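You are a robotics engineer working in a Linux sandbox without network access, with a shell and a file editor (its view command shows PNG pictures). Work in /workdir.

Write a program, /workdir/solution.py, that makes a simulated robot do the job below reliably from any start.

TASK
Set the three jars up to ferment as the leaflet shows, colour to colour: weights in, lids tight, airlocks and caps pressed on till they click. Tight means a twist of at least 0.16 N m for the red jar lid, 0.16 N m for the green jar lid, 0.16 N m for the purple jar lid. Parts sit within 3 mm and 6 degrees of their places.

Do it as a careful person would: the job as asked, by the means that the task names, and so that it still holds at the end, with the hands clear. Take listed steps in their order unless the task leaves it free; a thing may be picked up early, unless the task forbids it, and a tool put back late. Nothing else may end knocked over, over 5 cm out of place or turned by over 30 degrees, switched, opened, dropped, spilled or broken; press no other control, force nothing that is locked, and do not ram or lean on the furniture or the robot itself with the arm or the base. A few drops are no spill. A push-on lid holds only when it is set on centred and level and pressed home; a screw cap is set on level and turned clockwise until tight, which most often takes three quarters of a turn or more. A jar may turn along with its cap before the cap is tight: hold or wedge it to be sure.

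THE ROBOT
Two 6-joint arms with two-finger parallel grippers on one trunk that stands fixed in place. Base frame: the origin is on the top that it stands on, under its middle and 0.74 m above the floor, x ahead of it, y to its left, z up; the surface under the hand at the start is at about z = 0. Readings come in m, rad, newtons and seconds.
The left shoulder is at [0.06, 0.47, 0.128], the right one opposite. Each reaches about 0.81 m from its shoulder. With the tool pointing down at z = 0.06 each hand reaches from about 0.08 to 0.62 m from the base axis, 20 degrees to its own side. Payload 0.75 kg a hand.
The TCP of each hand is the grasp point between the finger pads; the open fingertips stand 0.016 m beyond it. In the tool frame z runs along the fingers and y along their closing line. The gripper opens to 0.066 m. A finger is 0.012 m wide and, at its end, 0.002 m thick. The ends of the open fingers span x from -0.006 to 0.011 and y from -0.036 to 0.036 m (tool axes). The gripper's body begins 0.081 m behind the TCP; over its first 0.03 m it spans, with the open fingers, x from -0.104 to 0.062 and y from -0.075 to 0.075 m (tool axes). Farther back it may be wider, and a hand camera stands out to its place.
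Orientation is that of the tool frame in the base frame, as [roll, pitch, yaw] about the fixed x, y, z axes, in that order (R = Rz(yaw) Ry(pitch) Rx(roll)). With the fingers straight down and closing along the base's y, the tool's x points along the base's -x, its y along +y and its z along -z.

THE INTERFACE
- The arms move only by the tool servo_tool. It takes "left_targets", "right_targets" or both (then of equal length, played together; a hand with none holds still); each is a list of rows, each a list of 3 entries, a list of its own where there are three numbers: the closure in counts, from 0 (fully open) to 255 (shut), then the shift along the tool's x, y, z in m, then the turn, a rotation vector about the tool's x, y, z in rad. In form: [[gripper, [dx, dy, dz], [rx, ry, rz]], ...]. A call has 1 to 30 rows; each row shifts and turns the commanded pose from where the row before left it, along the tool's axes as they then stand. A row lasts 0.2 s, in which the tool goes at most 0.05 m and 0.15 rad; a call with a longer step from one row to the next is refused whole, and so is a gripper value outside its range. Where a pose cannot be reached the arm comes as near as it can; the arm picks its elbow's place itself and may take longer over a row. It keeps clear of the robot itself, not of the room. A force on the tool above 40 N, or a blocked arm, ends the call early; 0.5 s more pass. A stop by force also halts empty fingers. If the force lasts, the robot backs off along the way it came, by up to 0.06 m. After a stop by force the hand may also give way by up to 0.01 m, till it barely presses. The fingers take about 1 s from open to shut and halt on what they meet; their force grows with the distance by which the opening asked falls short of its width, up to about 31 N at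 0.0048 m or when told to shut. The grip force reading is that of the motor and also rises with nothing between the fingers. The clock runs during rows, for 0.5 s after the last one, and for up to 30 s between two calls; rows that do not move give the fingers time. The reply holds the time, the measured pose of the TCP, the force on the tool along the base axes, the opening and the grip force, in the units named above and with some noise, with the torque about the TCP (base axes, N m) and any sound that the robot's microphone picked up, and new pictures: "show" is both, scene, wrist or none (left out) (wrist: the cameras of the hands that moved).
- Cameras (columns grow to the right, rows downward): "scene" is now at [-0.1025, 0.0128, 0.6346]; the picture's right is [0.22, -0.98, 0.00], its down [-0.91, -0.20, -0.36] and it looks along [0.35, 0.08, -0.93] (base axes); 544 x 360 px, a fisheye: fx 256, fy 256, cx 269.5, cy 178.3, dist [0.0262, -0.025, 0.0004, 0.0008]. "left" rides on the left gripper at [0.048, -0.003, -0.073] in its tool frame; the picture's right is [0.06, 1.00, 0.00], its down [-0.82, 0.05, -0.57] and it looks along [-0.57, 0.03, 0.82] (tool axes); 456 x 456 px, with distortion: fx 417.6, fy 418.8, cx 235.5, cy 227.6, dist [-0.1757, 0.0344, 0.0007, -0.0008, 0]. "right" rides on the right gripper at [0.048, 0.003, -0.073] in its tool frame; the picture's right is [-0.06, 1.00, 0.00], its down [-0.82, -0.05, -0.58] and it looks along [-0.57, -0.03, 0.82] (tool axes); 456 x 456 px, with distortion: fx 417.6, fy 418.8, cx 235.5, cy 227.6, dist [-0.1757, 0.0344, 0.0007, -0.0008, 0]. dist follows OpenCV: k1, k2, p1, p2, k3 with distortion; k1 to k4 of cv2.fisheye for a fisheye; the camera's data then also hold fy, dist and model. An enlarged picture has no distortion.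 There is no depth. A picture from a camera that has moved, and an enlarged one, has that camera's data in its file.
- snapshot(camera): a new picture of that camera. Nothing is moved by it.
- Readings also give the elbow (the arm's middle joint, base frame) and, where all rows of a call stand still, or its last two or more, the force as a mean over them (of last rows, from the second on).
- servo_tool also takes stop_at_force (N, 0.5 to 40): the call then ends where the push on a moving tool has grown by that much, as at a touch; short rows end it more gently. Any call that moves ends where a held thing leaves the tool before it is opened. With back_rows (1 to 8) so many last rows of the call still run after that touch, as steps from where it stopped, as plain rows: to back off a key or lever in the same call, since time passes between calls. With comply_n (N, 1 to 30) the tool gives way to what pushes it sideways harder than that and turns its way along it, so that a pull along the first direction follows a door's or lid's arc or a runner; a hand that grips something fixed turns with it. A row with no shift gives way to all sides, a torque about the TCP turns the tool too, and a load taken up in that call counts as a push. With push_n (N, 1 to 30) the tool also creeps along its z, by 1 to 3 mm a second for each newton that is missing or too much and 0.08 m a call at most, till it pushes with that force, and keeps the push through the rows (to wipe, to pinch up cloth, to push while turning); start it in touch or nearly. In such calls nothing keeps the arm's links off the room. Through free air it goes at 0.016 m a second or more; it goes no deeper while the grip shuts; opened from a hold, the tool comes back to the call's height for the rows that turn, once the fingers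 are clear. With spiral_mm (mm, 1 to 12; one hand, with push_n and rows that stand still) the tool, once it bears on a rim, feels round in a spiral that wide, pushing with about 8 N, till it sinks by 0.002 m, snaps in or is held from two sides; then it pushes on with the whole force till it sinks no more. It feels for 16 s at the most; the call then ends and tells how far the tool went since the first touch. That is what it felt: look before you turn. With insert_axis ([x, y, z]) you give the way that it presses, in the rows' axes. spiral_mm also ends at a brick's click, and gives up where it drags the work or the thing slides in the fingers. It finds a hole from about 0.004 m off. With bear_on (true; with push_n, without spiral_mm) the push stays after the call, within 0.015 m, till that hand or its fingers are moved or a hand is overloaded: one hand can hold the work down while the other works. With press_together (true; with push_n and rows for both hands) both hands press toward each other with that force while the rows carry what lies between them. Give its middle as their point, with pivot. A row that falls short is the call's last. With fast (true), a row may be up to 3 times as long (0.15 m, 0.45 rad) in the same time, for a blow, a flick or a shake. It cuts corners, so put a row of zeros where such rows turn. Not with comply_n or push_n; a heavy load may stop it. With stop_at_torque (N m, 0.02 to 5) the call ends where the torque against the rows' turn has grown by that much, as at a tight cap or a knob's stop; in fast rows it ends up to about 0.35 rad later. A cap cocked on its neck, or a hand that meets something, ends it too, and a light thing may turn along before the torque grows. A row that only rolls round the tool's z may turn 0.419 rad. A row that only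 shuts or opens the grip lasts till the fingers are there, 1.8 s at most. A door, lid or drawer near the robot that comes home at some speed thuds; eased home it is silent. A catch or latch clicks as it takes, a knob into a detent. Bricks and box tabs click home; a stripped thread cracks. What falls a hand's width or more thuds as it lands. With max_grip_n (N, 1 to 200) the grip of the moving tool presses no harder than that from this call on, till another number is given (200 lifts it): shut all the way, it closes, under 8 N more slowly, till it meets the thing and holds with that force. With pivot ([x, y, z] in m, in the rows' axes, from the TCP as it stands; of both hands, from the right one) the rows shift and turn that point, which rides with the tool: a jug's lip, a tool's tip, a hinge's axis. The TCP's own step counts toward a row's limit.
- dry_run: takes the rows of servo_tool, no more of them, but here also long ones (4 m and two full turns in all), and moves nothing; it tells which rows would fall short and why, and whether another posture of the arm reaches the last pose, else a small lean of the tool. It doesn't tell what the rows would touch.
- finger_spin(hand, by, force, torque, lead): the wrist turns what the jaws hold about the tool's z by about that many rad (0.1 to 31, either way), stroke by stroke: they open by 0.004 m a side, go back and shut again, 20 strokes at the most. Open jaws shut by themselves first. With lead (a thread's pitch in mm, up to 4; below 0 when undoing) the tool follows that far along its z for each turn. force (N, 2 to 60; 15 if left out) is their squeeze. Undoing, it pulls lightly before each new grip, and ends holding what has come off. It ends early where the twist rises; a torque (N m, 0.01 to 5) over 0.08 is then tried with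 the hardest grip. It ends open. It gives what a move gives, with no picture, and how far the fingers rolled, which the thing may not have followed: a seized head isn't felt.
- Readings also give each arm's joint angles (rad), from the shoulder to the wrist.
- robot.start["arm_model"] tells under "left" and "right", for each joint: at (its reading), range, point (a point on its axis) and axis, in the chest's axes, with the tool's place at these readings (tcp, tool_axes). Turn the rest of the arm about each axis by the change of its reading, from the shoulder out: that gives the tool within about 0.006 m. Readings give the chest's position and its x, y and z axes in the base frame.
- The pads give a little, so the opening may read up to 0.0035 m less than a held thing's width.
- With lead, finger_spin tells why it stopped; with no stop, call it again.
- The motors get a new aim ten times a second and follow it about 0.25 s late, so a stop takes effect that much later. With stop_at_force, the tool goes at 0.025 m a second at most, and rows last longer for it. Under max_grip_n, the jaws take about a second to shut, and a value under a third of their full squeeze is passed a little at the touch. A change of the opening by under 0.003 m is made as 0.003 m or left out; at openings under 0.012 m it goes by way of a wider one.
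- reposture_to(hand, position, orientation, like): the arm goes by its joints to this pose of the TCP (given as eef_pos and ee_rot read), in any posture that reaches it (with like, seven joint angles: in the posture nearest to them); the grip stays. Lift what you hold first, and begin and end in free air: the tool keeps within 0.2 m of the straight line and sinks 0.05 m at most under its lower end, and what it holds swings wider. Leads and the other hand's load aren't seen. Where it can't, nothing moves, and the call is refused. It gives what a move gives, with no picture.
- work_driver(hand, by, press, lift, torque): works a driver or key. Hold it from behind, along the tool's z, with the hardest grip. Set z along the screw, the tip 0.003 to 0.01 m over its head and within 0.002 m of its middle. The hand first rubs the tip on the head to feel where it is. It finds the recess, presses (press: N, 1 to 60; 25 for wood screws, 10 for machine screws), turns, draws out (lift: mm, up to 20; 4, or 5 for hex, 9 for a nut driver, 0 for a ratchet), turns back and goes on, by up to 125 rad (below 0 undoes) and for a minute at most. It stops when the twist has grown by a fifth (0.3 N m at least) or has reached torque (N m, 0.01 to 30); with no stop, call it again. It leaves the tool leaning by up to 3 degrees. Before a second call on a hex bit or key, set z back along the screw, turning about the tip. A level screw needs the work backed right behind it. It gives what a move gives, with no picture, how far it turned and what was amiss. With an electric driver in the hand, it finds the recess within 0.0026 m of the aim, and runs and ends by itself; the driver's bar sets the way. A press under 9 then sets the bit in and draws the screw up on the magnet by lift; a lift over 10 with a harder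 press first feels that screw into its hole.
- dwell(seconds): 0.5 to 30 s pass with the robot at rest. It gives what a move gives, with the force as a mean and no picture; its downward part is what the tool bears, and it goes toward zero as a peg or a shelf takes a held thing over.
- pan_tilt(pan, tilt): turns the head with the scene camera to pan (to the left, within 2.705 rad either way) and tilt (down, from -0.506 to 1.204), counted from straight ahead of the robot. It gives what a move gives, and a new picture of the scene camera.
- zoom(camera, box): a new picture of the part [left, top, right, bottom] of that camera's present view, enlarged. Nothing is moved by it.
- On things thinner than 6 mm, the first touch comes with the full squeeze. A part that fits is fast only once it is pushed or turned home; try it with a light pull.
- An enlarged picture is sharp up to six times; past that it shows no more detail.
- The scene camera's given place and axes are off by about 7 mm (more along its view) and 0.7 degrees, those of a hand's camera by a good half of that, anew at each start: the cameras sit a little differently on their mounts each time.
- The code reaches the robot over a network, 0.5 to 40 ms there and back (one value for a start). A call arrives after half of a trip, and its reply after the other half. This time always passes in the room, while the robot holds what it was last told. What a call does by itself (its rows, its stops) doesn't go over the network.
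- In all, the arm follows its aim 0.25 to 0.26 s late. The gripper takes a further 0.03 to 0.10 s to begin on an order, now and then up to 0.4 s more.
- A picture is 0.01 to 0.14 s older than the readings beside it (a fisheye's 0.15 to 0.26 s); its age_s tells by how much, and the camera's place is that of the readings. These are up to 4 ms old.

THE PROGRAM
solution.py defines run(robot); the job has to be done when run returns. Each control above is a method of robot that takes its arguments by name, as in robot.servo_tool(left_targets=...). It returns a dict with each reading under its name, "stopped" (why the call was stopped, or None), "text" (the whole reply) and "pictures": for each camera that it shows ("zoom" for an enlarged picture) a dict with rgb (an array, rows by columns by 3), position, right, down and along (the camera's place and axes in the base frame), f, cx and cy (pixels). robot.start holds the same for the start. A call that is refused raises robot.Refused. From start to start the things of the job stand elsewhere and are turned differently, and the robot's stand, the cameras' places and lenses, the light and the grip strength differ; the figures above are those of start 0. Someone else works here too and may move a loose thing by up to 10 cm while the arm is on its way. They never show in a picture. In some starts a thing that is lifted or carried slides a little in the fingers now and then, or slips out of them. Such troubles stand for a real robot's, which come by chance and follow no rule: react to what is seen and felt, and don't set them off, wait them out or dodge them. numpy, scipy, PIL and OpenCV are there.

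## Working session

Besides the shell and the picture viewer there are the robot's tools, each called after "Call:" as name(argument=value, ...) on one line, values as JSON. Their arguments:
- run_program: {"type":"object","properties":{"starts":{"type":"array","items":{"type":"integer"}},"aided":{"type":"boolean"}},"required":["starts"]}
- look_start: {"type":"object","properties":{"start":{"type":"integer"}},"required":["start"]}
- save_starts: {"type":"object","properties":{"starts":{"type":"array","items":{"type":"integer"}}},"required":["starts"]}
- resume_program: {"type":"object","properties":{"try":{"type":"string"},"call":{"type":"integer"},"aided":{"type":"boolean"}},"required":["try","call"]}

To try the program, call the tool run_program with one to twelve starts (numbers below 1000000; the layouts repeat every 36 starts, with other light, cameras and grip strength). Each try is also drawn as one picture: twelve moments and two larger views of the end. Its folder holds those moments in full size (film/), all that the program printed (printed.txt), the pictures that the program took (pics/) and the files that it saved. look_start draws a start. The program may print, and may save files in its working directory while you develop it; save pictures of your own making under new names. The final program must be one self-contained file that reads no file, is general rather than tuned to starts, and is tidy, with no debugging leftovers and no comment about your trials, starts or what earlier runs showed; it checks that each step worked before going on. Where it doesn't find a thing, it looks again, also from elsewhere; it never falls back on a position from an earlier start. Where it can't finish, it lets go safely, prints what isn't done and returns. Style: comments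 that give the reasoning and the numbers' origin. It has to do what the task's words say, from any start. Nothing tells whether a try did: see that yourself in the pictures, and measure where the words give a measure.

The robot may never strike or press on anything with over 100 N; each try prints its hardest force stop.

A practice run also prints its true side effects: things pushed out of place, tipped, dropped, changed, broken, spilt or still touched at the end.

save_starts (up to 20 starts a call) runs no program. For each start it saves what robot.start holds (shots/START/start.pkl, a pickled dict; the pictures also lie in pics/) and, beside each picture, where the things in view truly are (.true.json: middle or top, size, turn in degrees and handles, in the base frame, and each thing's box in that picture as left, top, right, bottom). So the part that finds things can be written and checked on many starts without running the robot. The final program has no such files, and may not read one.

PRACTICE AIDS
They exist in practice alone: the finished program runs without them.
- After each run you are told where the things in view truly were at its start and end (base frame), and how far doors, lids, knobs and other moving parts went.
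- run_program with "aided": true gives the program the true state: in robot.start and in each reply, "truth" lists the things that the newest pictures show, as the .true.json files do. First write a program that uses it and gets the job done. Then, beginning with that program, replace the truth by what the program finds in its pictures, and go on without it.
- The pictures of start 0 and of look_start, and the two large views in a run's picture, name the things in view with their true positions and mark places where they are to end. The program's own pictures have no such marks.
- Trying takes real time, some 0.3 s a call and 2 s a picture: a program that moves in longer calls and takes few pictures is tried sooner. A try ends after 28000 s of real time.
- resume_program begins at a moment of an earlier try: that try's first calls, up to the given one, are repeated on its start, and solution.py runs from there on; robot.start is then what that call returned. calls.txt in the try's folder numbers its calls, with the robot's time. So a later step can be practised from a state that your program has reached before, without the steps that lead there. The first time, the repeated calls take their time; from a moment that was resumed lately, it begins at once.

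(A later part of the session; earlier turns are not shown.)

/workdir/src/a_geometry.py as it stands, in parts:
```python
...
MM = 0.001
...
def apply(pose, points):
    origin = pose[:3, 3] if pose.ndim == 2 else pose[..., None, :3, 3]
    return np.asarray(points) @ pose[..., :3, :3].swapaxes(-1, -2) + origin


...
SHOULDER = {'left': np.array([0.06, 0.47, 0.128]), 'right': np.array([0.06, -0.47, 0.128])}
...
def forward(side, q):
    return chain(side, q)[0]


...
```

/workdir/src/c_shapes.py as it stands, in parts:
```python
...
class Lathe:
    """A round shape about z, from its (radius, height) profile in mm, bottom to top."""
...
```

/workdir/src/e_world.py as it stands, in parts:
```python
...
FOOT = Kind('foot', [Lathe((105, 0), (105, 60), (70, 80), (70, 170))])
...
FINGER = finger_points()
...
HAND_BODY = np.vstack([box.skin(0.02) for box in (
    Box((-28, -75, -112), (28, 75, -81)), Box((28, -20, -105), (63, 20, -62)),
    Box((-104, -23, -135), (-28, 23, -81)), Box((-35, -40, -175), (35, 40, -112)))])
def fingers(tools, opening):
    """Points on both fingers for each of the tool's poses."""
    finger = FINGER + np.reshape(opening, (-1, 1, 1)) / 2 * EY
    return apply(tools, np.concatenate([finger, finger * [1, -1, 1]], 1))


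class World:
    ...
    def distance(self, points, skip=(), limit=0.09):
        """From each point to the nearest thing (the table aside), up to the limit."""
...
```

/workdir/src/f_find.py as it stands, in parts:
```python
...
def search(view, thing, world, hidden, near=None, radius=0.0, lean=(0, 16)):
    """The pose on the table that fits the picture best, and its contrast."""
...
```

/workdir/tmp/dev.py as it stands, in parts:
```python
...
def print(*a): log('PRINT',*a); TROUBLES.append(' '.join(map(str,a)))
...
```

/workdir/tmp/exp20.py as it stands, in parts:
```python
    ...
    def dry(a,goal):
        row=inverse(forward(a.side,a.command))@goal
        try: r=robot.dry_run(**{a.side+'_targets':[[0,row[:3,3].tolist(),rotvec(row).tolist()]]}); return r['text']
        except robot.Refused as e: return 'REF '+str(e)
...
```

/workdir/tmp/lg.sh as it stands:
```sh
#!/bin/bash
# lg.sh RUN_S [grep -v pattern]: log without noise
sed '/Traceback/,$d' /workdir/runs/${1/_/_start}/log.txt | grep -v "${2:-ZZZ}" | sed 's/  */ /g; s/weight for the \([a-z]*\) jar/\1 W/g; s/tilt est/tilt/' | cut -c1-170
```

```bash
cd /workdir && cat > tmp/an61.py <<'EOF'
import sys
sys.path.insert(0,'/workdir/tmp')
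from dv import *
from collections import Counter
D=pickle.load(open('/workdir/runs/034_start9/dry.pkl','rb'))+pickle.load(open('/workdir/runs/034_start2/dry.pkl','rb'))
def cls(t):
    if 'every row' in t: return 'ok'
    m=re.search(r'row 1: ([^;]*);',t)
    return (m[1] if m else t[:60])+(' /NOCLEAR' if 'no clear posture' in t else ' /other posture')
print(Counter(cls(d[3]) for d in D))
bad=[d for d in D if 'meet' in cls(d[3])]
for lo,hi in ((-.01,0),(0,.005),(.005,.01),(.01,.015),(.015,.02),(.02,.03),(.03,.04),(.04,1)):
    print(lo,hi,sum(lo<=d[2]<hi for d in bad),'of',sum(lo<=d[2]<hi for d in D))
for d in sorted(bad,key=lambda d:-d[2])[:40]:
    T=forward(d[0],d[1]); print(d[0],d[1],round(d[2]*1000),T[:3,3],re.search(r'short by [^;]*',d[3])[0],cls(d[3])[18:])
EOF
python tmp/an61.py
```

```text
Counter({'ok': 1630, 'joint 6 at its end (1 is at the shoulder) /other posture': 323, 'joint 5 at its end (1 is at the shoulder) /other posture': 115, "the arm would meet the robot's body /NOCLEAR": 110, "the arm would meet the robot's body /other posture": 31, "the arm can't take that pose from this posture /other posture": 25, 'joint 6 at its end (1 is at the shoulder) /NOCLEAR': 22, 'joint 5 at its end (1 is at the shoulder) /NOCLEAR': 15, 'joint 5, 6 at its end (1 is at the shoulder) /other posture': 5, 'joint 1, 5 at its end (1 is at the shoulder) /other posture': 2, "the arm can't take that pose from this posture /NOCLEAR": 1, 'joint 4 at its end (1 is at the shoulder) /other posture': 1})
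-0.01 0 70 of 269
0 0.005 32 of 149
0.005 0.01 17 of 116
0.01 0.015 10 of 122
0.015 0.02 6 of 112
0.02 0.03 4 of 254
0.03 0.04 2 of 298
0.04 1 0 of 960
left [-1.53  0.73  1.11 -0.6   0.64  0.95] 34 [ 0.02 -0.19  0.09] short by 0.155 m and 0.506 rad  the robot's body /other posture
right [ 2.07  0.05  2.41 -0.44  1.4   0.14] 30 [ 0.06 -0.3   0.05] short by 0.092 m and 0.611 rad  the robot's body /other posture
right [ 1.15 -0.11  2.41  0.04  1.25  1.  ] 28 [ 0.12 -0.31  0.05] short by 0.054 m and 0.122 rad  the robot's body /other posture
left [-1.97 -0.13  2.49  0.43  1.23 -2.55] 25 [0.07 0.3  0.05] short by 0.08 m and 0.052 rad  the robot's body /other posture
right [-2.07  0.07  2.3   0.12  1.6   1.11] 23 [ 0.01 -0.61  0.07] short by 0.012 m and 0.105 rad  the robot's body /NOCLEAR
left [-0.71 -0.29  2.45  0.29  1.48  0.48] 21 [0.2  0.43 0.1 ] short by 0.004 m and 0.035 rad  the robot's body /NOCLEAR
right [ 0.21 -0.25  2.43 -0.09  1.43 -0.66] 18 [ 0.2  -0.46  0.08] short by 0.01 m and 0.052 rad  the robot's body /NOCLEAR
right [-0.55 -0.08  2.4  -0.03  1.55  0.96] 18 [ 0.16 -0.54  0.08] short by 0.004 m and 0.017 rad  the robot's body /NOCLEAR
left [-0.68 -0.23  2.43  0.2   1.48  0.4 ] 17 [0.19 0.42 0.09] short by 0.013 m and 0.087 rad  the robot's body /NOCLEAR
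right [-0.78 -0.16  2.61  0.64  1.42 -0.77] 17 [ 0.21 -0.46  0.08] short by 0.016 m and 0.052 rad  the robot's body /NOCLEAR
left [ 1.16 -0.19  2.66  0.71  1.01  0.46] 15 [0.02 0.66 0.04] short by 0.004 m and 0.017 rad  the robot's body /NOCLEAR
left [-2.74 -0.93  2.71  0.99  1.53 -0.5 ] 15 [0.06 0.29 0.19] short by 0.17 m and 1.431 rad  the robot's body /other posture
right [-0.61 -0.28  2.64  0.61  1.14 -2.89] 14 [ 0.23 -0.46  0.06] short by 0.011 m and 0.087 rad  the robot's body /NOCLEAR
right [ 0.78 -0.52  2.82  1.26  0.44  1.96] 14 [ 0.18 -0.24  0.08] short by 0.012 m and 0.07 rad  the robot's body /NOCLEAR
left [ 1.14  0.17  2.32 -0.36  1.7   0.03] 13 [0.18 0.56 0.08] short by 0.02 m and 0.122 rad  the robot's body /NOCLEAR
left [-0.53 -0.51  2.82  0.24  0.38 -2.08] 13 [0.26 0.38 0.04] short by 0.018 m and 0.052 rad  the robot's body /NOCLEAR
right [1.29 0.19 2.3  0.12 1.5  0.52] 13 [ 0.08 -0.32  0.04] short by 0.06 m and 0.244 rad  the robot's body /other posture
left [ 0.12 -0.51  2.68  0.28  0.9   0.74] 12 [0.22 0.53 0.05] short by 0.012 m and 0.052 rad  the robot's body /NOCLEAR
left [ 0.43  0.15  2.3   0.25  1.69 -0.46] 12 [0.16 0.57 0.08] short by 0.012 m and 0.07 rad  the robot's body /NOCLEAR
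right [ 1.51  1.01  0.72 -0.08  1.9   2.6 ] 12 [0.11 0.02 0.01] short by 0.024 m and 0.035 rad  the robot's body /NOCLEAR
right [ 1.51  0.09  2.68 -1.13  1.16  2.82] 11 [ 0.23 -0.33  0.04] short by 0.027 m and 0.052 rad  the robot's body /other posture
right [-0.54 -0.45  2.53 -0.29  1.44  2.64] 10 [ 0.13 -0.58  0.1 ] short by 0.007 m and 0.087 rad  the robot's body /NOCLEAR
left [-0.64 -0.24  2.83  1.27  0.21  0.43] 10 [0.27 0.36 0.01] short by 0.058 m and 0.419 rad  the robot's body /other posture
left [-0.02 -0.16  2.65  0.79  1.39  0.28] 10 [0.17 0.61 0.08] short by 0.015 m and 0.087 rad  the robot's body /NOCLEAR
right [ 1.51 -0.14  2.55  0.33  1.27 -0.45] 9 [ 0.01 -0.35  0.05] short by 0.129 m and 0.768 rad  the robot's body /other posture
left [-0.17  0.11  2.67 -1.11  1.17 -2.93] 9 [0.18 0.28 0.04] short by 0.159 m and 1.222 rad  the robot's body /NOCLEAR
left [-1.19 -0.41  2.53  0.    1.28  0.74] 9 [0.11 0.34 0.08] short by 0.031 m and 0.227 rad  the robot's body /other posture
left [-1.12 -0.53  2.83 -0.89  0.25 -2.25] 8 [0.13 0.23 0.06] short by 0.018 m and 0.087 rad  the robot's body /NOCLEAR
right [ 1.08 -0.47  2.82 -0.13  0.37 -1.3 ] 8 [ 0.17 -0.29  0.03] short by 0.063 m and 0.471 rad  the robot's body /NOCLEAR
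left [-2.41 -0.18  2.88  1.32  1.18 -1.7 ] 8 [0.09 0.26 0.07] short by 0.03 m and 0.157 rad  the robot's body /other posture
left [-1.51  0.65  1.2  -0.46  0.92  0.53] 8 [ 0.03 -0.13  0.08] short by 0.112 m and 0.367 rad  the robot's body /other posture
right [-0.57 -0.47  2.83  0.53  0.5   1.55] 7 [ 0.25 -0.53  0.03] short by 0.034 m and 0.227 rad  the robot's body /NOCLEAR
left [-0.58  0.11  2.41 -0.38  1.79 -2.56] 7 [0.1  0.36 0.11] short by 0.021 m and 0.14 rad  the robot's body /NOCLEAR
left [0.92 0.26 2.33 0.   1.67 1.03] 6 [0.13 0.56 0.06] short by 0.015 m and 0.087 rad  the robot's body /NOCLEAR
left [ 0.21 -0.96  2.43 -0.22  2.08 -0.06] 6 [0.07 0.43 0.2 ] short by 0.009 m and 0.035 rad  the robot's body /NOCLEAR
right [-0.24  0.16  2.39 -0.15  1.3  -0.63] 6 [ 0.19 -0.53  0.02] short by 0.065 m and 0.279 rad  the robot's body /NOCLEAR
right [ 0.81  0.02  2.59 -0.59  1.21  0.24] 5 [ 0.22 -0.46  0.03] short by 0.058 m and 0.314 rad  the robot's body /NOCLEAR
right [ 1.35 -0.29  2.77 -0.47  0.44  2.58] 5 [ 0.14 -0.28  0.01] short by 0.098 m and 0.122 rad  the robot's body /other posture
left [-0.13  0.07  2.46  0.33  1.33 -2.91] 5 [0.2  0.52 0.03] short by 0.071 m and 0.524 rad  the robot's body /other posture
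left [-1.79 -0.09  2.48  0.43  1.61 -0.23] 5 [0.12 0.36 0.09] short by 0.026 m and 0.192 rad  the robot's body /NOCLEAR
```

```bash
cd /workdir && cat > tmp/an62.py <<'EOF'
exec(open('/workdir/tmp/an61.py').read().split("print(Counter")[0])
for d in D:
    if 'NOCLEAR' in d[3] and 'meet' not in d[3]: print(d[0],d[1],cls(d[3])[:12],end=' | ')
print()
S=[d for d in D if not('meet' in d[3] and 'no clear' not in d[3]) and ('meet' in d[3] or 'every row' in d[3])]
y=np.array(['meet' in d[3] for d in S])
P=[];
for d in S:
    T=forward(d[0],d[1]); pts=np.vstack([fingers(T[None],0.066)[0],apply(T,HAND_BODY)]); P.append(pts-SHOULDER[d[0]]*[1,1,0])
P=np.array(P); r=np.hypot(P[...,0],P[...,1]); z=P[...,2]
own=r.min(1)<0.16
print(y.sum(),(y&own).sum(),len(y))
nf=len(FINGER)*2
res=[]
for R1 in np.arange(0.06,0.13,0.01):
  for R2 in np.arange(0.06,0.125,0.005):
    for H in np.arange(0.1,0.26,0.02):
        L=Lathe((R1/MM,0),(R1/MM,60),(R2/MM,80),(R2/MM,H/MM))
        c=L.distance(P[own].reshape(-1,3)).reshape(own.sum(),-1).min(1)
        th=np.sort(c[y[own]])[-3]
        res.append(((c[~y[own]]<th).sum(),R1,R2,H,th))
for x in sorted(res)[:8]: print(np.array(x)*[1,1e3,1e3,1e3,1e3])
L=FOOT.solids[0]; c=L.distance(P[own].reshape(-1,3)).reshape(own.sum(),-1); 
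print('now',(c.min(1)[~y[own]]<np.sort(c.min(1)[y[own]])[-3]).sum())
for i in np.argsort(-c.min(1)*y[own])[:25]:
    k=c[i].argmin(); print(round(c[i,k]*1000),'finger' if k<nf else (HAND_BODY[k-nf]*1000).round(),round(r[own][i,k]*1000),round(z[own][i,k]*1000))
for i in np.flatnonzero(y&~own): print(S[i][0],S[i][1],S[i][2],forward(S[i][0],S[i][1])[:3,3])
EOF
python tmp/an62.py
```

```text
110 106 1740
[176.   110.    60.   160.    18.36]
[182.   120.    60.   160.    16.85]
[195.    90.    60.   140.    32.35]
[199.   130.    60.   160.    15.58]
[200.   100.    60.   160.    22.31]
[201.   110.    65.   160.    17.57]
[203.   120.    65.   160.    15.83]
[218.   110.    70.   160.    16.59]
now 281
23 finger 113 82
21 finger 110 82
18 finger 109 78
18 finger 88 91
17 finger 122 57
17 finger 113 75
17 [-104.   23.  -99.] 113 75
16 [-28.  75. -81.] 109 76
15 finger 118 68
15 [  28.  -75. -112.] 85 152
14 finger 116 70
13 finger 117 63
13 [ 28. -75. -81.] 83 134
12 [-28. -75. -81.] 117 63
12 finger 117 61
11 [-104.  -23.  -99.] 108 71
11 [ 28.  75. -81.] 109 71
10 finger 80 148
8 [-28.  75. -96.] 107 68
8 [  9.  75. -81.] 113 62
7 finger 109 66
7 [ 63. -20. -62.] 110 65
7 finger 103 69
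7 finger 77 153
6 finger 111 61
left [-1.73  0.11  2.23  0.37  0.31 -1.04] 0.0032472579532892357 [0.02 0.07 0.04]
right [ 1.51  1.01  0.72 -0.08  1.9   2.6 ] 0.011911400725904887 [0.11 0.02 0.01]
right [1.45 0.46 1.25 0.42 1.63 0.88] -0.009002740197981297 [ 0.03 -0.02  0.15]
right [1.35 1.05 0.74 0.69 1.66 1.68] -0.0005909485170482601 [0.05 0.08 0.01]
```

```bash
cd /workdir && cat > tmp/an63.py <<'EOF'
import sys
sys.path.insert(0,'/workdir/tmp')
from dv import *
np.set_printoptions(precision=0,suppress=True,linewidth=200)
for run in sys.argv[1:]:
  last={}
  for fn in sorted(glob.glob(f'/workdir/runs/{run}/s[0-9]*.pkl')):
    d=pickle.load(open(fn,'rb'))
    for a in d.get('arms') or []:
        L=a['learnt_lag']*1000
        if a['side'] not in last or np.abs(L-last[a['side']]).max()>4:
            last[a['side']]=L; print(fn[-8:-4],a['side'][0],d['tag'][:22].ljust(22),L[0],L[1])
EOF
python tmp/an63.py 032_start9 | head -40; python tmp/an63.py 032_start7 | head -40
```

```text
s000 l map                    [ 0. -1.  0.  0. -1.  0.] [ 7.  0.  0. -5.  0.  3.]
s000 r map                    [-6. -2.  0.  4.  2. -4.] [0. 0. 1. 0. 0. 0.]
s001 l aside red airlock      [-0.  3. -1. -1.  4.  2.] [ 3. -4. -1. -6. -3. -2.]
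s001 r aside red airlock      [ 4. -1.  2.  4.  0.  2.] [-0. -3.  0.  2. -2. -3.]
s007 l hold purple jar        [ 0.  2. -5.  2. -0. -4.] [-0. -4.  2. -1. -1. -2.]
s008 l hold purple jar        [ 1. -6.  6.  1.  2. -4.] [ 0. -5. -5. -5. -9. -1.]
s009 l confirm purple jar     [ 1.  1.  2.  3.  4. -3.] [-1. -2. -2. -3. -4. -7.]
s010 l sight green jar        [-0. -4.  2.  3.  1. -5.] [-4. -3. -1. -1. -1. -3.]
s011 l hold green jar         [-0. -3. -0.  0.  5. -2.] [-2.  2. -4. -5. -2. -2.]
s012 l hold green jar         [-0. -3. -0. -2. -0. -2.] [ 0. -6. -9. -5. -2. -2.]
s013 l hold green jar         [-0. -5. -0. -2. -1.  1.] [ 0. -6.  2. -6. -2. -3.]
s014 l confirm green jar      [ 1.  1.  3.  4.  4. -4.] [-4. -6. -1. -0. -3. -8.]
s015 l sight red jar          [-0. -4.  7.  4.  2. -6.] [-5. -7.  2.  0.  1. -2.]
s017 l hold red jar           [ 1. -5.  5.  1. -4. -5.] [-3. -9.  3.  1. -3. -5.]
s018 l hold red jar           [ 1. -2. -2. -1.  3. -4.] [-3. -6. -4. -0. -4. -6.]
s019 l confirm red jar        [ 1.  4. -2. -1.  2. -3.] [ -2.  -6.   0.   1.  -4. -10.]
s020 l sight weight for the p [ 1. -4. -2.  5.  2. -9.] [ -6.  -6.   2.   1.  -0. -10.]
s021 r hold weight for the pu [ 1.  2. -4.  3.  8. -1.] [-2.  1. -7. -0.  0. -1.]
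s024 r confirm weight for the [ 3.  7. -5.  2.  7. -1.] [ 2. -2. -8. -1.  4.  5.]
s025 l sight weight for the g [-0. -4. -2.  4.  2. -9.] [ -6.  -2.   1.   1.  -0. -10.]
s025 r sight weight for the g [11.  1. -5.  2.  7.  7.] [ 2. -2. -4. -1.  3.  5.]
s026 l hold weight for the gr [-2.  2. -2.  3. -1. -8.] [ -6.  -6.   4.   0.  -1. -11.]
s028 l hold weight for the gr [ 1.  3.  1.  3.  0. -8.] [ -3.  -2.   2.   2.  -5. -10.]
s029 l confirm weight for the [ 3.  6.  2.  3. -6. -8.] [-2. -2. -1. -2.  1. -7.]
s030 l sight weight for the r [-3. -2.  2.  2. -1. -7.] [ 3. -5.  2.  0.  3. -7.]
s031 l hold weight for the re [ -3.  -8.   6.   0.   2. -10.] [ -1. -10.   5.  -0.  -1.  -5.]
s033 l hold weight for the re [-0. -2.  6.  3.  1. -5.] [-2. -8.  6. -1. -5. -3.]
s034 l confirm weight for the [-0.  2.  5.  2.  1. -6.] [-2. -6.  2. -0. -2. -4.]
s035 l sight red lid          [-0. -7.  5.  6.  1. -9.] [-5. -6.  4. -0.  1. -4.]
s035 r sight red lid          [11.  1. -5.  2.  7.  7.] [ 0.  2. -9. -1.  3. -1.]
s036 r hold red lid           [ 2.  4. -7.  4.  7.  0.] [ -1.   2. -11.   2.   1.  -4.]
s037 r hold red lid           [ 2.  4. -7.  5. 12.  0.] [ -1.   4. -17.   2.   1.  -1.]
s038 l sight red lid          [ 0. -7.  5.  6.  2. -5.] [-5. -2.  0. -1.  1. -4.]
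s038 r sight red lid          [10. -1. -7.  4.  7.  2.] [-1.  1. -6. -4. -0.  7.]
s039 l sight red lid          [ 1. -2. -6.  7.  5. -2.] [ -8.   3.  -8.  -1.   2. -10.]
s040 l hold red lid           [ 1.  7. -6.  2. -2. -5.] [-4. -1. -0. -1.  3. -5.]
s041 l hold red lid           [ 1.  7. -6.  2.  4. -5.] [-2. -3. -6. -1.  3. -4.]
s042 l hold red lid           [ 0.  8. -2.  3.  9. -4.] [ -2.   1. -10.   0.  -2.  -6.]
s043 l confirm red lid        [ 1.  6. -5.  2. -8. -1.] [-2. -4. 12.  2.  3. -3.]
s044 l sight green lid        [ 1. -1. -5.  2. -8. -1.] [ 0. -4.  5.  2. -4. -2.]
s000 l map                    [ 0. -3.  0.  0.  0.  0.] [ 5.  0.  1.  0. -2.  2.]
s000 r map                    [ 8. -1.  0.  0.  3.  8.] [ 0.  0. -3.  0.  0.  0.]
s001 l aside red airlock      [  2.   1. -16.  -2.  -1.  -1.] [-4.  2. -2.  0. -1.  1.]
s001 r aside red airlock      [ 2. -0.  0.  1.  2. -1.] [-1.  1. -1. -1.  1.  3.]
s003 r sight purple jar       [-6. -0.  0.  1.  2. -1.] [-1.  1. -5.  1.  1. -6.]
s004 l hold purple jar        [ -4.   1.  -4.  -2.  -3. -11.] [-5. -3. -2.  3. -1. -2.]
s006 l hold purple jar        [-0.  0. -6. -1.  4. -2.] [-0. -6. -9.  0. -0. -2.]
s007 l confirm purple jar     [-0.  3.  1.  3.  3. -0.] [-2. -6. -2.  0. -4. -1.]
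s008 l sight green jar        [-1.  1. -6.  3.  6.  2.] [-6.  1. -2. -0. -4. -1.]
s010 l hold green jar         [-0. -1. -5.  2.  3.  1.] [-5. -3. -8.  1. -0.  1.]
s011 l hold green jar         [-0. -1. -7.  0.  4. -0.] [-1. -3. -9.  2.  4.  3.]
s012 l confirm green jar      [ 1.  3. -4.  2.  7. -0.] [-1. -3. -4. -0. -2.  1.]
s013 l sight red jar          [-1.  1. -8.  7.  6. -7.] [-9. -0. -2.  2. -3.  0.]
s014 l hold red jar           [-0. -0. -5.  5.  5. -4.] [-2. -0. -6.  2.  1. -2.]
s017 l confirm red jar        [ 1.  4. -1.  3.  3.  3.] [-2. -5. -3.  1. -2. -1.]
s018 l sight weight for the p [ 2. -1. -1.  5.  2. -6.] [-10.  -0.  -4.   1.  -2.   4.]
s019 l hold weight for the pu [ 1.  7. -4.  0.  1. -3.] [-8.  0. -4.  2.  1.  3.]
s020 l hold weight for the pu [ 2.  7. -4.  0. -4.  1.] [-8. -1. -1. -1.  1.  3.]
s021 l hold weight for the pu [ 2.  9. -3.  2.  5.  1.] [-1.  2. -1.  1.  5.  3.]
s022 l confirm weight for the [ 0.  4.  3.  4. -2.  2.] [-3. -3.  1.  1. -2.  1.]
s023 l sight weight for the g [ 1.  0.  3.  2. -4.  6.] [ 3. -4.  4. -0. -2. -0.]
s024 l hold weight for the gr [-1.  5. -1.  4. -1. -2.] [ 3. -2.  1.  3.  2. -0.]
s025 l hold weight for the gr [-1.  5.  4.  4. -1. -2.] [ 3. -2.  1.  0. -2.  3.]
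s026 l hold weight for the gr [-2.  3.  8.  5. -2. -2.] [-2. -2.  6. -1. -5. -2.]
s027 l confirm weight for the [-3.  8. -2.  4. -1. -3.] [-2. -1. -3.  1.  2. -3.]
s028 l sight weight for the r [ 0.  1. -2. 12.  1. -3.] [-10.  -1.  -5.   1.  -4.  -3.]
s029 l hold weight for the re [ 0.  8. -6.  9.  2. -7.] [-4. -2. -6.  7.  0. -5.]
s030 l hold weight for the re [ 0.  8. -6.  8. -5. -7.] [-4. -4.  3.  7.  0.  1.]
s031 l hold weight for the re [ 0.  4. -2.  7.  2. -7.] [-1. -3. -1.  7. -1.  1.]
s032 l confirm weight for the [-1.  4.  3.  5.  2. -5.] [-2. -3. -1.  7. -2. -3.]
s033 l sight red lid          [-1.  3.  3.  8.  2. -5.] [-8. -3. -7.  7.  0. -3.]
s033 r sight red lid          [-6. -0.  0.  2.  5.  3.] [-1. -0. -7.  1.  1. -6.]
s034 r hold red lid           [-3.  3. -2.  3.  2.  0.] [ 0. -3. -1.  0.  2. -4.]
s036 l sight red lid          [ 1.  3.  3.  8. -3. -5.] [-8.  1. -2.  2.  0. -3.]
s036 r sight red lid          [-10.   2.   2.   2.   1.   3.] [ -3.  -2.  -5.  -0.   1. -10.]
s037 l hold red lid           [ 1.  5.  3.  2. -1. -2.] [-1.  3. -4.  1. -5. -2.]
s038 l hold red lid           [ 1.  5.  3.  6.  1. -2.] [-5.  0. -8.  1. -5. -9.]
s040 l confirm red lid        [ 1.  0.  3.  2. -2. -3.] [-4. -1.  3.  3. -2. -9.]
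s041 l sight green lid        [ 1. -1.  3.  0. -2. -3.] [ 0. -1.  2.  3. -5. -3.]
s042 r hold green lid         [-5.  2.  4. -4.  4.  2.] [-3. -2. -2. -5. -2. -5.]Exception ignored on flushing sys.stdout:
BrokenPipeError: [Errno 32] Broken pipe
```

```bash
cd /workdir && tmp/lg.sh 032_2 | sed -n '/fit red lid/,/fit purple lid/p' | head -70; echo ......; tmp/lg.sh 032_24 | sed -n '/fit red lid/,/fit green lid/p' | head -90
```

```text
[367 578] ======== fit red lid (state 367) cpu 71
[376 588] changed: glass weight [342.8 -1.2 106. ] tilt 0 
[376 588] survey 0.2s 10 of 10 
[376 588] pick red lid right tilt 0 open 66 h 11 cost 3.7 cpu 72
[378 595] sight red lid chg [0.5 0.8 1.3] at [ 456.5 -273.6 11.3] true-est [ 0.4 -0.6 -0.3] tilt 0 true 0 s44
[389 607] hold red lid w=54.2 sc 0.84 chg [-0. -1.2 1.3] [ 0.1 0.9 -0. ] at [ 458.9 -273.9 24. ] true-est [ 1. -1.3 0. ] tilt 1 true 0 s45
[391 612] hold red lid w=54.0 sc 0.84 chg [-0.8 0.3 0.6] [-0.5 -3.5 -0. ] at [346.3 -0.8 138.5] true-est [-0.4 -2.5 -0.5] tilt 4 true 4 s46
[391 612] PRINT red lid: the right arm cannot reach that far
[393 619] hold red lid w=54.0 sc 0.86 chg [-0. 0.1 0.1] [-0.2 0. -0. ] at [ 319.7 -439.1 25.4] true-est [ 0.2 -1.1 -0.4] tilt 0 true 1 s47
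[398 624] lower to -2.0 off [0.2 0.1 0.7] [ 0.3 -0.3 -0.3] F [ 1. 2. 24.] Tz 0.01 w 54.0
[398 624] let go red lid off [0.2 0.1 0.7] [ 0.3 -0.3 -0.3] F [ 1. 2. 24.] Tz 0.01 w 54.0
[409 630] changed: red jar lid [ 319.9 -441.2 11. ] tilt 0 from [ 456.9 -274.2 11. ]
[409 630] survey 0.1s 10 of 10 
[409 630] detour red lid to [220. 0. 10.]
[409 630] pick red lid right tilt -12 open 66 h 12 cost 1.0 cpu 77
[411 636] sight red lid chg [ 0.5 -0.2 1.3] at [ 320.5 -440.2 11.3] true-est [-0.5 -1. -0.3] tilt 0 true 0 block:2 s48
[417 644] hold red lid w=54.5 sc 0.87 chg [-0.1 -0.7 0.6] [0.2 0.6 0.1] at [ 322.7 -441.5 24.8] true-est [ 0.2 -0.7 0.2] tilt 1 true 0 s49
[420 653] hold red lid w=54.5 sc 0.86 chg [1.3 0. 0.2] [ 0.2 -0.1 0.1] at [222.3 -1.8 28. ] true-est [1.5 0.5 0. ] tilt 0 true 0 s50
[425 658] lower to -2.0 off [1.1 1.1 0.2] [-0. -0.2 -0.4] F [ 2. 11. 13.] Tz -0.10 w 54.5
[425 658] let go red lid off [1.1 1.1 0.2] [-0. -0.2 -0.4] F [ 2. 11. 13.] Tz -0.10 w 54.5
[429 669] pick red lid left tilt 0 open 66 h 11 cost 2.1 cpu 79
[432 677] sight red lid chg [1.6 0.6 2.6] at [221.6 0.6 12.6] true-est [ 1.2 1.1 -1.6] tilt 0 true 0 s51
[440 687] hold red lid w=54.2 sc 0.85 chg [-0.9 0.1 -0.3] [-0.2 0. 0. ] at [221.4 -0.2 25.8] true-est [ 1.4 1. -1.8] tilt 0 true 0 s52
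[442 693] hold red lid w=54.2 sc 0.85 chg [ 0.4 -0.9 -0. ] [-0.1 0. 0. ] at [343.5 -1.6 138.5] true-est [-1.7 0.4 -0.5] tilt 0 true 1 s53
[447 697] hold red lid w=54.2 sc 0.84 chg [ 0.1 0.2 -0.3] [ 0.1 -0.1 0. ] at [345.2 0.7 137.2] true-est [-2.4 0.1 -1.2] tilt 0 true 1 s54
[447 697] lined up [0. 0. 0.]
[452 703] lower to 2.5 off [0.3 1. 8.2] [-0.4 -0.1 0.2] F [ 14. -23. 5.] Tz 0.06 w 54.2
[452 703] twist 168 off [0.3 1. 8. ] [-0.4 -0.1 0.2] F [ 14. -23. 5.] Tz 0.06 w 54.2
[453 709] reply: ['stopped in row 18 (left hand): the torque grew by the amount asked; the commanded pose is now the measured one']
[454 710] -> True turned 51 q2 0.73 off [-0.5 0.1 6.8] [ -0.1 -0.2 -51.3] F [-4. 6. -6.] Tz 0.03 w 54.0
[466 724] proof False turned 51 off [-0.9 0.5 6.5] [ -0.2 -0.4 -60.5] F [ 3. -7. -1.] Tz 0.10 w 54.0
[466 724] twist 108 off [-0.9 0.5 6.5] [ -0.2 -0.4 -60.5] F [ 3. -7. -1.] Tz 0.10 w 54.0
[467 728] reply: ['stopped in row 13 (left hand): the torque grew by the amount asked; the commanded pose is now the measured one']
[468 729] -> True turned 89 q2 0.73 off [-1.6 0.7 6.2] [ -0.1 -0.3 -98.3] F [-2. 4. -5.] Tz 0.03 w 54.0
[480 743] proof False turned 89 off [-1.3 1.3 6.3] [ -0.2 -0.7 -107.7] F [-4. 6. -7.] Tz 0.08 w 54.0
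[480 743] twist 60 off [-1.3 1.3 6.3] [ -0.2 -0.7 -107.7] F [-4. 6. -7.] Tz 0.08 w 54.0
[481 749] -> False turned 149 q2 0.70 off [-1.4 2.2 5.5] [ -0.4 0.1 -167.4] F [0. 0. 4.] Tz 0.07 w 54.0
[487 765] twist 312 off [0.2 0.7 4.3] [ 0.2 -0.2 144.2] F [-3. 6. 1.] Tz 0.01 w 53.8
[491 788] -> False turned 461 q2 0.72 off [-0.1 2.5 0.6] [ -0.3 0.2 -168.2] F [-7. 13. -1.] Tz 0.07 w 53.8
[499 804] twist 312 off [-0.1 2.3 2.1] [ -0.2 -0. 143.5] F [ 12. -19. 0.] Tz 0.01 w 54.0
[500 810] reply: ['stopped in row 12 (left hand): the torque grew by the amount asked; the commanded pose is now the measured one']
[501 811] -> True turned 494 q2 0.73 off [0.2 1.8 1.6] [ 0.3 -0.4 110.7] F [ 12. -18. 11.] Tz -0.09 w 54.0
[513 824] proof False turned 494 off [0.9 1.8 1.5] [ 0.3 -0.1 101.9] F [ 5. -10. 5.] Tz 0.18 w 54.0
[513 824] twist 270 off [0.9 1.8 1.5] [ 0.3 -0.1 101.9] F [ 5. -10. 5.] Tz 0.18 w 54.0
[514 828] reply: ['stopped in row 7 (left hand): the torque grew by the amount asked; the commanded pose is now the measured one']
[515 828] -> True turned 512 q2 0.75 off [0.6 0.8 1.3] [ 0.1 -0.1 84.5] F [ 12. -19. 12.] Tz -0.06 w 54.0
[519 833] proof True turned 512 off [0.9 1. 1.3] [ 0.1 0. 83.6] F [ 13. -22. 13.] Tz 0.01 w 54.0
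[519 833] let go red lid off [0.9 1. 1.5] [ 0. 0. 33.6] F [ 13. -22. 13.] Tz 0.01 w 54.0
[523 838] confirm red lid True [1.6 1.3 2.2] [-0.8 0.8] at [344.8 -0.2 117. ] true-est [0. 0. 1.] tilt 0 true 0 turned 512 s55
[523 838] ======== fit green lid (state 523) cpu 82
[532 844] changed: red jar lid [344.8 -0.2 118. ] tilt 0 from [ 319.9 -441.2 11. ]
[532 844] survey 0.1s 9 of 9 
[532 844] pick green lid right tilt 0 open 66 h 11 cost 0.3 cpu 83
[534 852] sight green lid chg [-1.5 0.8 1.1] at [ 172.8 -105.1 11.1] true-est [ 1. -1.2 -0.1] tilt 0 true 0 s56
[544 863] hold green lid w=54.0 sc 0.82 chg [ 0.5 -1. 1.3] [ 0.2 0.5 -0. ] at [ 177.2 -105.8 22.3] true-est [ 1.7 -1.5 -0.3] tilt 1 true 0 s57
[546 867] hold green lid w=54.0 sc 0.80 chg [-1. 0. 1.3] [ 0.7 -3.5 0.1] at [ 345.6 -104.9 134.6] true-est [-0.7 -2.3 -0.6] tilt 4 true 4 s58
[549 870] hold green lid w=54.0 sc 0.79 chg [-0.3 -0.2 0.1] [0.3 0.2 0. ] at [ 345.6 -105.2 136. ] true-est [-0.7 -2. 0. ] tilt 0 true 0 s59
[549 870] lined up [0. 0. 0.]
[554 875] lower to 2.5 off [0.1 0.7 7.4] [ 0.4 -0.2 0. ] F [11. 14. 12.] Tz -0.02 w 54.0
[554 875] twist 156 off [0.1 0.7 8. ] [ 0.4 -0.2 0. ] F [11. 14. 12.] Tz -0.02 w 54.0
[556 886] -> False turned 156 q2 1.37 off [ 0.2 -0.1 6.1] [ -0.3 -0. -155.9] F [ 4. 5. 10.] Tz 0.07 w 54.0
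[562 901] twist 312 off [-0.4 -0. 5.1] [ -0.1 -0.2 156.2] F [12. 15. 1.] Tz -0.02 w 54.2
[566 925] -> False turned 468 q2 1.37 off [0.1 1.1 1.5] [ -0.8 0. -155.9] F [-0. -1. 5.] Tz 0.08 w 54.0
[572 940] twist 312 off [-0.1 0. 2.2] [ -0.1 0. 155.9] F [12. 16. 0.] Tz -0.04 w 54.7
[573 949] reply: ['stopped in row 24 (right hand): the torque grew by the amount asked; the commanded pose is now the measured one']
[574 950] -> True turned 541 q2 1.30 off [-0.5 -0.4 1.5] [-0.3 0. 82.4] F [13. 15. 4.] Tz 0.05 w 54.7
[578 954] proof True turned 541 off [-0.4 -1. 1.5] [-0.4 -0. 81.5] F [14. 16. 1.] Tz 0.06 w 54.7
[578 954] let go green lid off [-0.4 -1. 0.9] [ -0.4 0.2 131.5] F [14. 16. 1.] Tz 0.06 w 54.7
[582 959] confirm green lid True [-0.7 0.5 1.7] [-0.2 -0.6] at [ 344.8 -105.2 117. ] true-est [ 0. -0. 1.] tilt 0 true 0 turned 541 s60
[582 959] ======== fit purple lid (state 582) cpu 86
......
[334 493] ======== fit red lid (state 334) cpu 67
[343 501] changed: glass weight [336.3 208.8 106. ] tilt 0 
[343 501] survey 0.3s 9 of 10 s42 
 BAD purple lid (0.00) at [436.9 -19.8 10.1] true-est [0.6 0.7 0.9] tilt 0 true 0 true [437.6 -19.1 11. ]
[343 501] detour red lid to [180. 0. 10.]
[343 501] pick red lid right tilt 0 open 66 h 11 cost 0.5 cpu 69
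[345 507] sight red lid chg [-1. -4.5 0.3] at [ 400. -419.2 10.3] true-est [-0.1 1.1 0.7] tilt 0 true 0 s43
[354 517] hold red lid w=54.4 sc 0.82 chg [-0.9 0.5 -0.4] [-0.2 -0.1 -0. ] at [ 402.3 -419. 24.2] true-est [-0.4 0.9 0.8] tilt 1 true 1 s44
[356 525] hold red lid w=54.4 sc 0.84 chg [ 0.3 -1.1 0.1] [0. 0.5 0. ] at [181.6 -2.3 28.2] true-est [0.9 0. 0.8] tilt 0 true 0 s45
[359 528] lower to -2.0 off [ 1. -0.8 0.1] [-0.1 -0.1 0.2] F [ 0. -1. 11.] Tz -0.07 w 54.4
[359 528] let go red lid off [ 1. -0.8 0.1] [-0.1 -0.1 0.2] F [ 0. -1. 11.] Tz -0.07 w 54.4
[362 538] pick red lid left tilt 0 open 66 h 11 cost 0.3 cpu 70
[365 546] sight red lid chg [1.4 0.7 2.6] at [181.4 0.7 12.6] true-est [ 1.2 -2. -1.6] tilt 0 true 0 s46
[373 555] hold red lid w=54.4 sc 0.86 chg [ 0.6 -0.1 1.3] [-0.1 -0.6 -0. ] at [183.3 -1.3 28.3] true-est [ 1.2 -2. -1.3] tilt 1 true 1 s47
[375 560] hold red lid w=54.4 sc 0.86 chg [-0.1 -0.1 0.2] [-0.1 -0.3 -0. ] at [336.2 209. 132.3] true-est [ 2.1 -3.1 -1.3] tilt 0 true 0 s48
[379 564] hold red lid w=54.4 sc 0.85 chg [-0.3 0.1 0. ] [-0.1 0.3 0. ] at [335.7 210.4 136.6] true-est [ 1.6 -2.5 -0.6] tilt 0 true 0 s49
[379 564] lined up [0. 0. 0.]
[384 569] lower to 2.5 off [ 0.7 -0.4 10.6] [-0.5 -0.5 0. ] F [ 5. -3. 23.] Tz -0.09 w 54.4
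[385 570] lower to 17.0 off [ 0.5 0.3 16.3] [ 0.1 -0.3 0.2] F [-6. 6. -7.] Tz 0.04 w 54.4
[386 571] hold red lid w=54.4 sc 0.80 chg [ 0.6 -0.2 -0. ] [-0.3 8. 0. ] at [335.3 211.3 133.6] true-est [ 2. -2.5 -1.6] tilt 8 true 8 s50
[390 576] lower to 2.5 off [ 2.2 -2.2 11.4] [-1. -0.9 -0.2] F [ 3. -3. 24.] Tz -0.10 w 54.1
[391 577] lower to 17.0 off [ 1.1 0.1 16.6] [-0.1 -0.2 -0.3] F [-5. 4. -7.] Tz 0.03 w 54.1
[392 578] hold red lid w=54.1 sc 0.77 chg [ 0.5 -0.1 0. ] [-0.1 8.9 0.1] at [335.6 212.9 133.7] true-est [ 1.8 -3.1 -1.7] tilt 9 true 9 s51
[395 582] lower to 2.5 off [ 3.3 -2.1 12.3] [-1. -1.4 0.1] F [ 4. -2. 18.] Tz -0.02 w 54.1
[396 583] lower to 17.0 off [ 1.5 -0.6 16.2] [ 0.1 -0.2 0.1] F [-11. 8. -5.] Tz 0.03 w 53.7
[397 584] hold red lid w=53.7 sc 0.79 chg [-0.4 0.2 -2. ] [ 1.7 10.1 -1.4] at [335.1 209.9 135.3] true-est [ 2.2 -3. -2.3] tilt 10 true 10 s52
[400 588] lower to 2.5 off [ 3.6 -3.7 16.3] [-1.4 -1.7 -0.2] F [ 0. 0. 22.] Tz -0.09 w 53.7
[401 589] lower to 17.0 off [ 1.1 1. 16.4] [ 0. -0.3 0.2] F [-10. 6. -4.] Tz 0.07 w 53.7
[402 590] hold red lid w=53.7 sc 0.83 chg [ 0.2 -0. 0. ] [-0.1 4. 0.1] at [336.5 209.8 133.7] true-est [ 1.8 -3. -2.7] tilt 4 true 4 s53
[404 593] lower to 2.5 off [ 3.3 -3.7 16.5] [-1.7 -1.7 0. ] F [-2. 0. 21.] Tz -0.14 w 53.7
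[405 594] lower to 17.0 off [ 1.2 -1.1 16.3] [-0. -0.3 -0.1] F [-10. 7. -4.] Tz 0.08 w 53.7
[406 595] hold red lid w=53.7 sc 0.84 chg [-0.2 -0.1 -0.3] [-0.1 3. 0.1] at [338.4 210. 133.9] true-est [ 2. -3.2 -2.9] tilt 3 true 3 s54
[411 601] lower to 2.5 off [ 4.6 -2.9 16.3] [-1.6 -2.1 -0.2] F [ 4. -1. 23.] Tz -0.07 w 53.7
[412 602] lower to 17.0 off [ 0.7 0.2 16.7] [ 0. -0.4 -0.3] F [-3. 3. -6.] Tz 0.06 w 53.7
[413 603] hold red lid w=53.7 sc 0.82 chg [ 0.2 -0.1 -0. ] [-0.3 5. 0.5] at [332.5 210.4 133.8] true-est [ 1.9 -3.6 -3.8] tilt 5 true 5 s55
[418 608] lower to 2.5 off [ 4. -3. 16.7] [-1.6 -1.7 0.3] F [-0. 2. 22.] Tz -0.08 w 53.7
[419 610] lower to 17.0 off [-0.3 0.4 16.8] [-0. -0.1 -0.1] F [ 2. -1. -10.] Tz 0.10 w 53.7
[420 610] hold red lid w=53.7 sc 0.85 chg [-0.3 -0. 0.1] [-0. 3. 0.1] at [334.2 207.7 134.1] true-est [ 2.1 -3.9 -3.1] tilt 3 true 3 s56
[425 616] lower to 2.5 off [ 3.1 -2.6 17.3] [-1.3 -1.5 0.2] F [-4. 3. 19.] Tz -0.12 w 53.7
[426 617] lower to 17.0 off [-0.6 -0.4 16.4] [ 0.2 -0.2 -0.2] F [ 0. 0. -9.] Tz 0.14 w 53.7
[427 618] hold red lid w=53.7 sc 0.85 chg [-0.3 -0.4 -0.3] [-0. 1.2 0.1] at [336.7 207.7 133.9] true-est [ 2.7 -3.9 -3.9] tilt 1 true 1 s57
[430 622] lower to 2.5 off [ 3.4 -2.2 16.9] [-1.5 -1.4 0.2] F [-2. -1. 20.] Tz -0.16 w 53.7
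[431 623] lower to 17.0 off [-1.4 -0.1 16.1] [ 0.1 0.1 -0.2] F [ 1. 1. -9.] Tz 0.22 w 53.7
[432 624] hold red lid w=53.7 sc 0.84 chg [ 0.2 0.3 -0.2] [-0. 3.2 0.1] at [337.2 211.8 133.4] true-est [ 3.1 -4.9 -3.4] tilt 3 true 3 s58
[436 629] lower to 2.5 off [ 1.7 -1.6 15.6] [-1.4 -1. 0.5] F [-8. 8. 20.] Tz -0.35 w 53.7
[437 630] lower to 17.0 off [-1.2 -0.6 15.3] [-0.1 0.4 -0.1] F [ 2. -3. -9.] Tz 0.23 w 53.7
[438 631] hold red lid w=53.7 sc 0.86 chg [ 0.4 0. -0.1] [ 0.3 6.8 -0.7] at [334.8 214.1 132.4] true-est [ 3.5 -5.3 -3.4] tilt 7 true 7 s59
[442 637] lower to 2.5 off [ 2.6 0.3 13.2] [-0. -1.9 -0.3] F [-4. 6. 14.] Tz -0.10 w 53.7
[443 638] lower to 17.0 off [-1.8 -2.1 17.3] [-0.6 0.4 -0.3] F [ 4. 0. -5.] Tz -0.06 w 53.7
[444 639] hold red lid w=53.7 sc 0.89 chg [-0.3 0.2 -0.3] [-0.2 8.9 0.6] at [331.6 211. 134.9] true-est [ 2.7 -6.2 -2.9] tilt 9 true 8 s60
[444 639] PRINT red lid: the red lid does not go into its place
[444 639] PRINT the red lid needs another hold
[444 639] PRINT the red lid needs another hold
[444 639] PRINT the red lid needs another hold
[444 639] PRINT the red lid needs another hold
[444 639] let go red lid F [ 8. -1. -4.] Tz -0.16 w 53.7
[455 646] changed: red jar lid [335.3 201.8 124. ] tilt 24 from [ 399.9 -418.1 11. ]
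[455 646] survey 0.5s 8 of 10 s61 
 BAD red lid (0.00) no pose true [335.3 201.8 124. ]
 BAD purple lid (0.00) at [436.9 -19.8 10.1] true-est [0.6 0.7 0.9] tilt 0 true 0 true [437.6 -19.1 11. ]
[461 668] confirm red lid True [-1.4 -3.3 2.8] [-2.4 1. ] at [335.3 210.8 117. ] true-est [ 0. -9. 7.] tilt 0 true 24 turned 0 s62
[461 668] pick red lid left tilt 0 open 66 h 11 cost 1.3 cpu 78
[463 675] sight LOST red lid at [335.3 210.8 117. ] true-est [ 0. -9. 7.] tilt 0 true 24 s63
[463 675] PRINT red lid: the red lid is not where it was
[473 680] survey 0.4s 8 of 10 s64 
 BAD red lid (0.00) no pose true [335.3 201.8 124. ]
 BAD purple lid (0.00) at [436.9 -19.8 10.1] true-est [0.6 0.7 0.9] tilt 0 true 0 true [437.6 -19.1 11. ]
[479 702] confirm red lid True [-2.1 -3.2 2.3] [-0.5 0.9] at [335.3 210.8 117. ] true-est [ 0. -9. 7.] tilt 0 true 24 turned 0 s65
[479 702] pick red lid left tilt 0 open 66 h 11 cost 2.6 cpu 81
[481 709] sight LOST red lid at [335.3 210.8 117. ] true-est [ 0. -9. 7.] tilt 0 true 24 s66
[481 709] PRINT red lid: the red lid is not where it was
[491 714] survey 0.4s 8 of 10 s67 
 BAD red lid (0.00) no pose true [335.3 201.8 124. ]
 BAD purple lid (0.00) at [436.9 -19.8 10.1] true-est [0.6 0.7 0.9] tilt 0 true 0 true [437.6 -19.1 11. ]
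[497 736] confirm red lid True [-1.8 -3.4 2.7] [-0.9 0.3] at [335.3 210.8 117. ] true-est [ 0. -9. 7.] tilt 0 true 24 turned 0 s68
[497 736] pick red lid left tilt 0 open 66 h 11 cost 3.9 cpu 83
[499 743] sight LOST red lid at [335.3 210.8 117. ] true-est [ 0. -9. 7.] tilt 0 true 24 s69
[499 743] PRINT red lid: the red lid is not where it was
[509 748] survey 0.5s 8 of 10 s70 
 BAD red lid (0.00) no pose true [335.3 201.8 124. ]
 BAD purple lid (0.00) at [436.9 -19.8 10.1] true-est [0.6 0.7 0.9] tilt 0 true 0 true [437.6 -19.1 11. ]
[515 770] confirm red lid True [-2. -3.2 2.4] [-1.8 1.4] at [335.3 210.8 117. ] true-est [ 0. -9. 7.] tilt 0 true 24 turned 0 s71
[515 770] pick red lid left tilt 0 open 66 h 11 cost 5.2 cpu 86
[517 777] sight LOST red lid at [335.3 210.8 117. ] true-est [ 0. -9. 7.] tilt 0 true 24 s72
[517 777] PRINT red lid: the red lid is not where it was
[527 783] survey 0.4s 8 of 10 s73 
 BAD red lid (0.00) no pose true [335.3 201.8 124. ]
 BAD purple lid (0.00) at [436.9 -19.8 10.1] true-est [0.6 0.7 0.9] tilt 0 true 0 true [437.6 -19.1 11. ]
[533 804] confirm red lid True [-2. -3. 2.6] [-1.4 0.9] at [335.3 210.8 117. ] true-est [ 0. -9. 7.] tilt 0 true 24 turned 0 s74
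[533 804] pick red lid left tilt 0 open 66 h 11 cost 6.5 cpu 88
```

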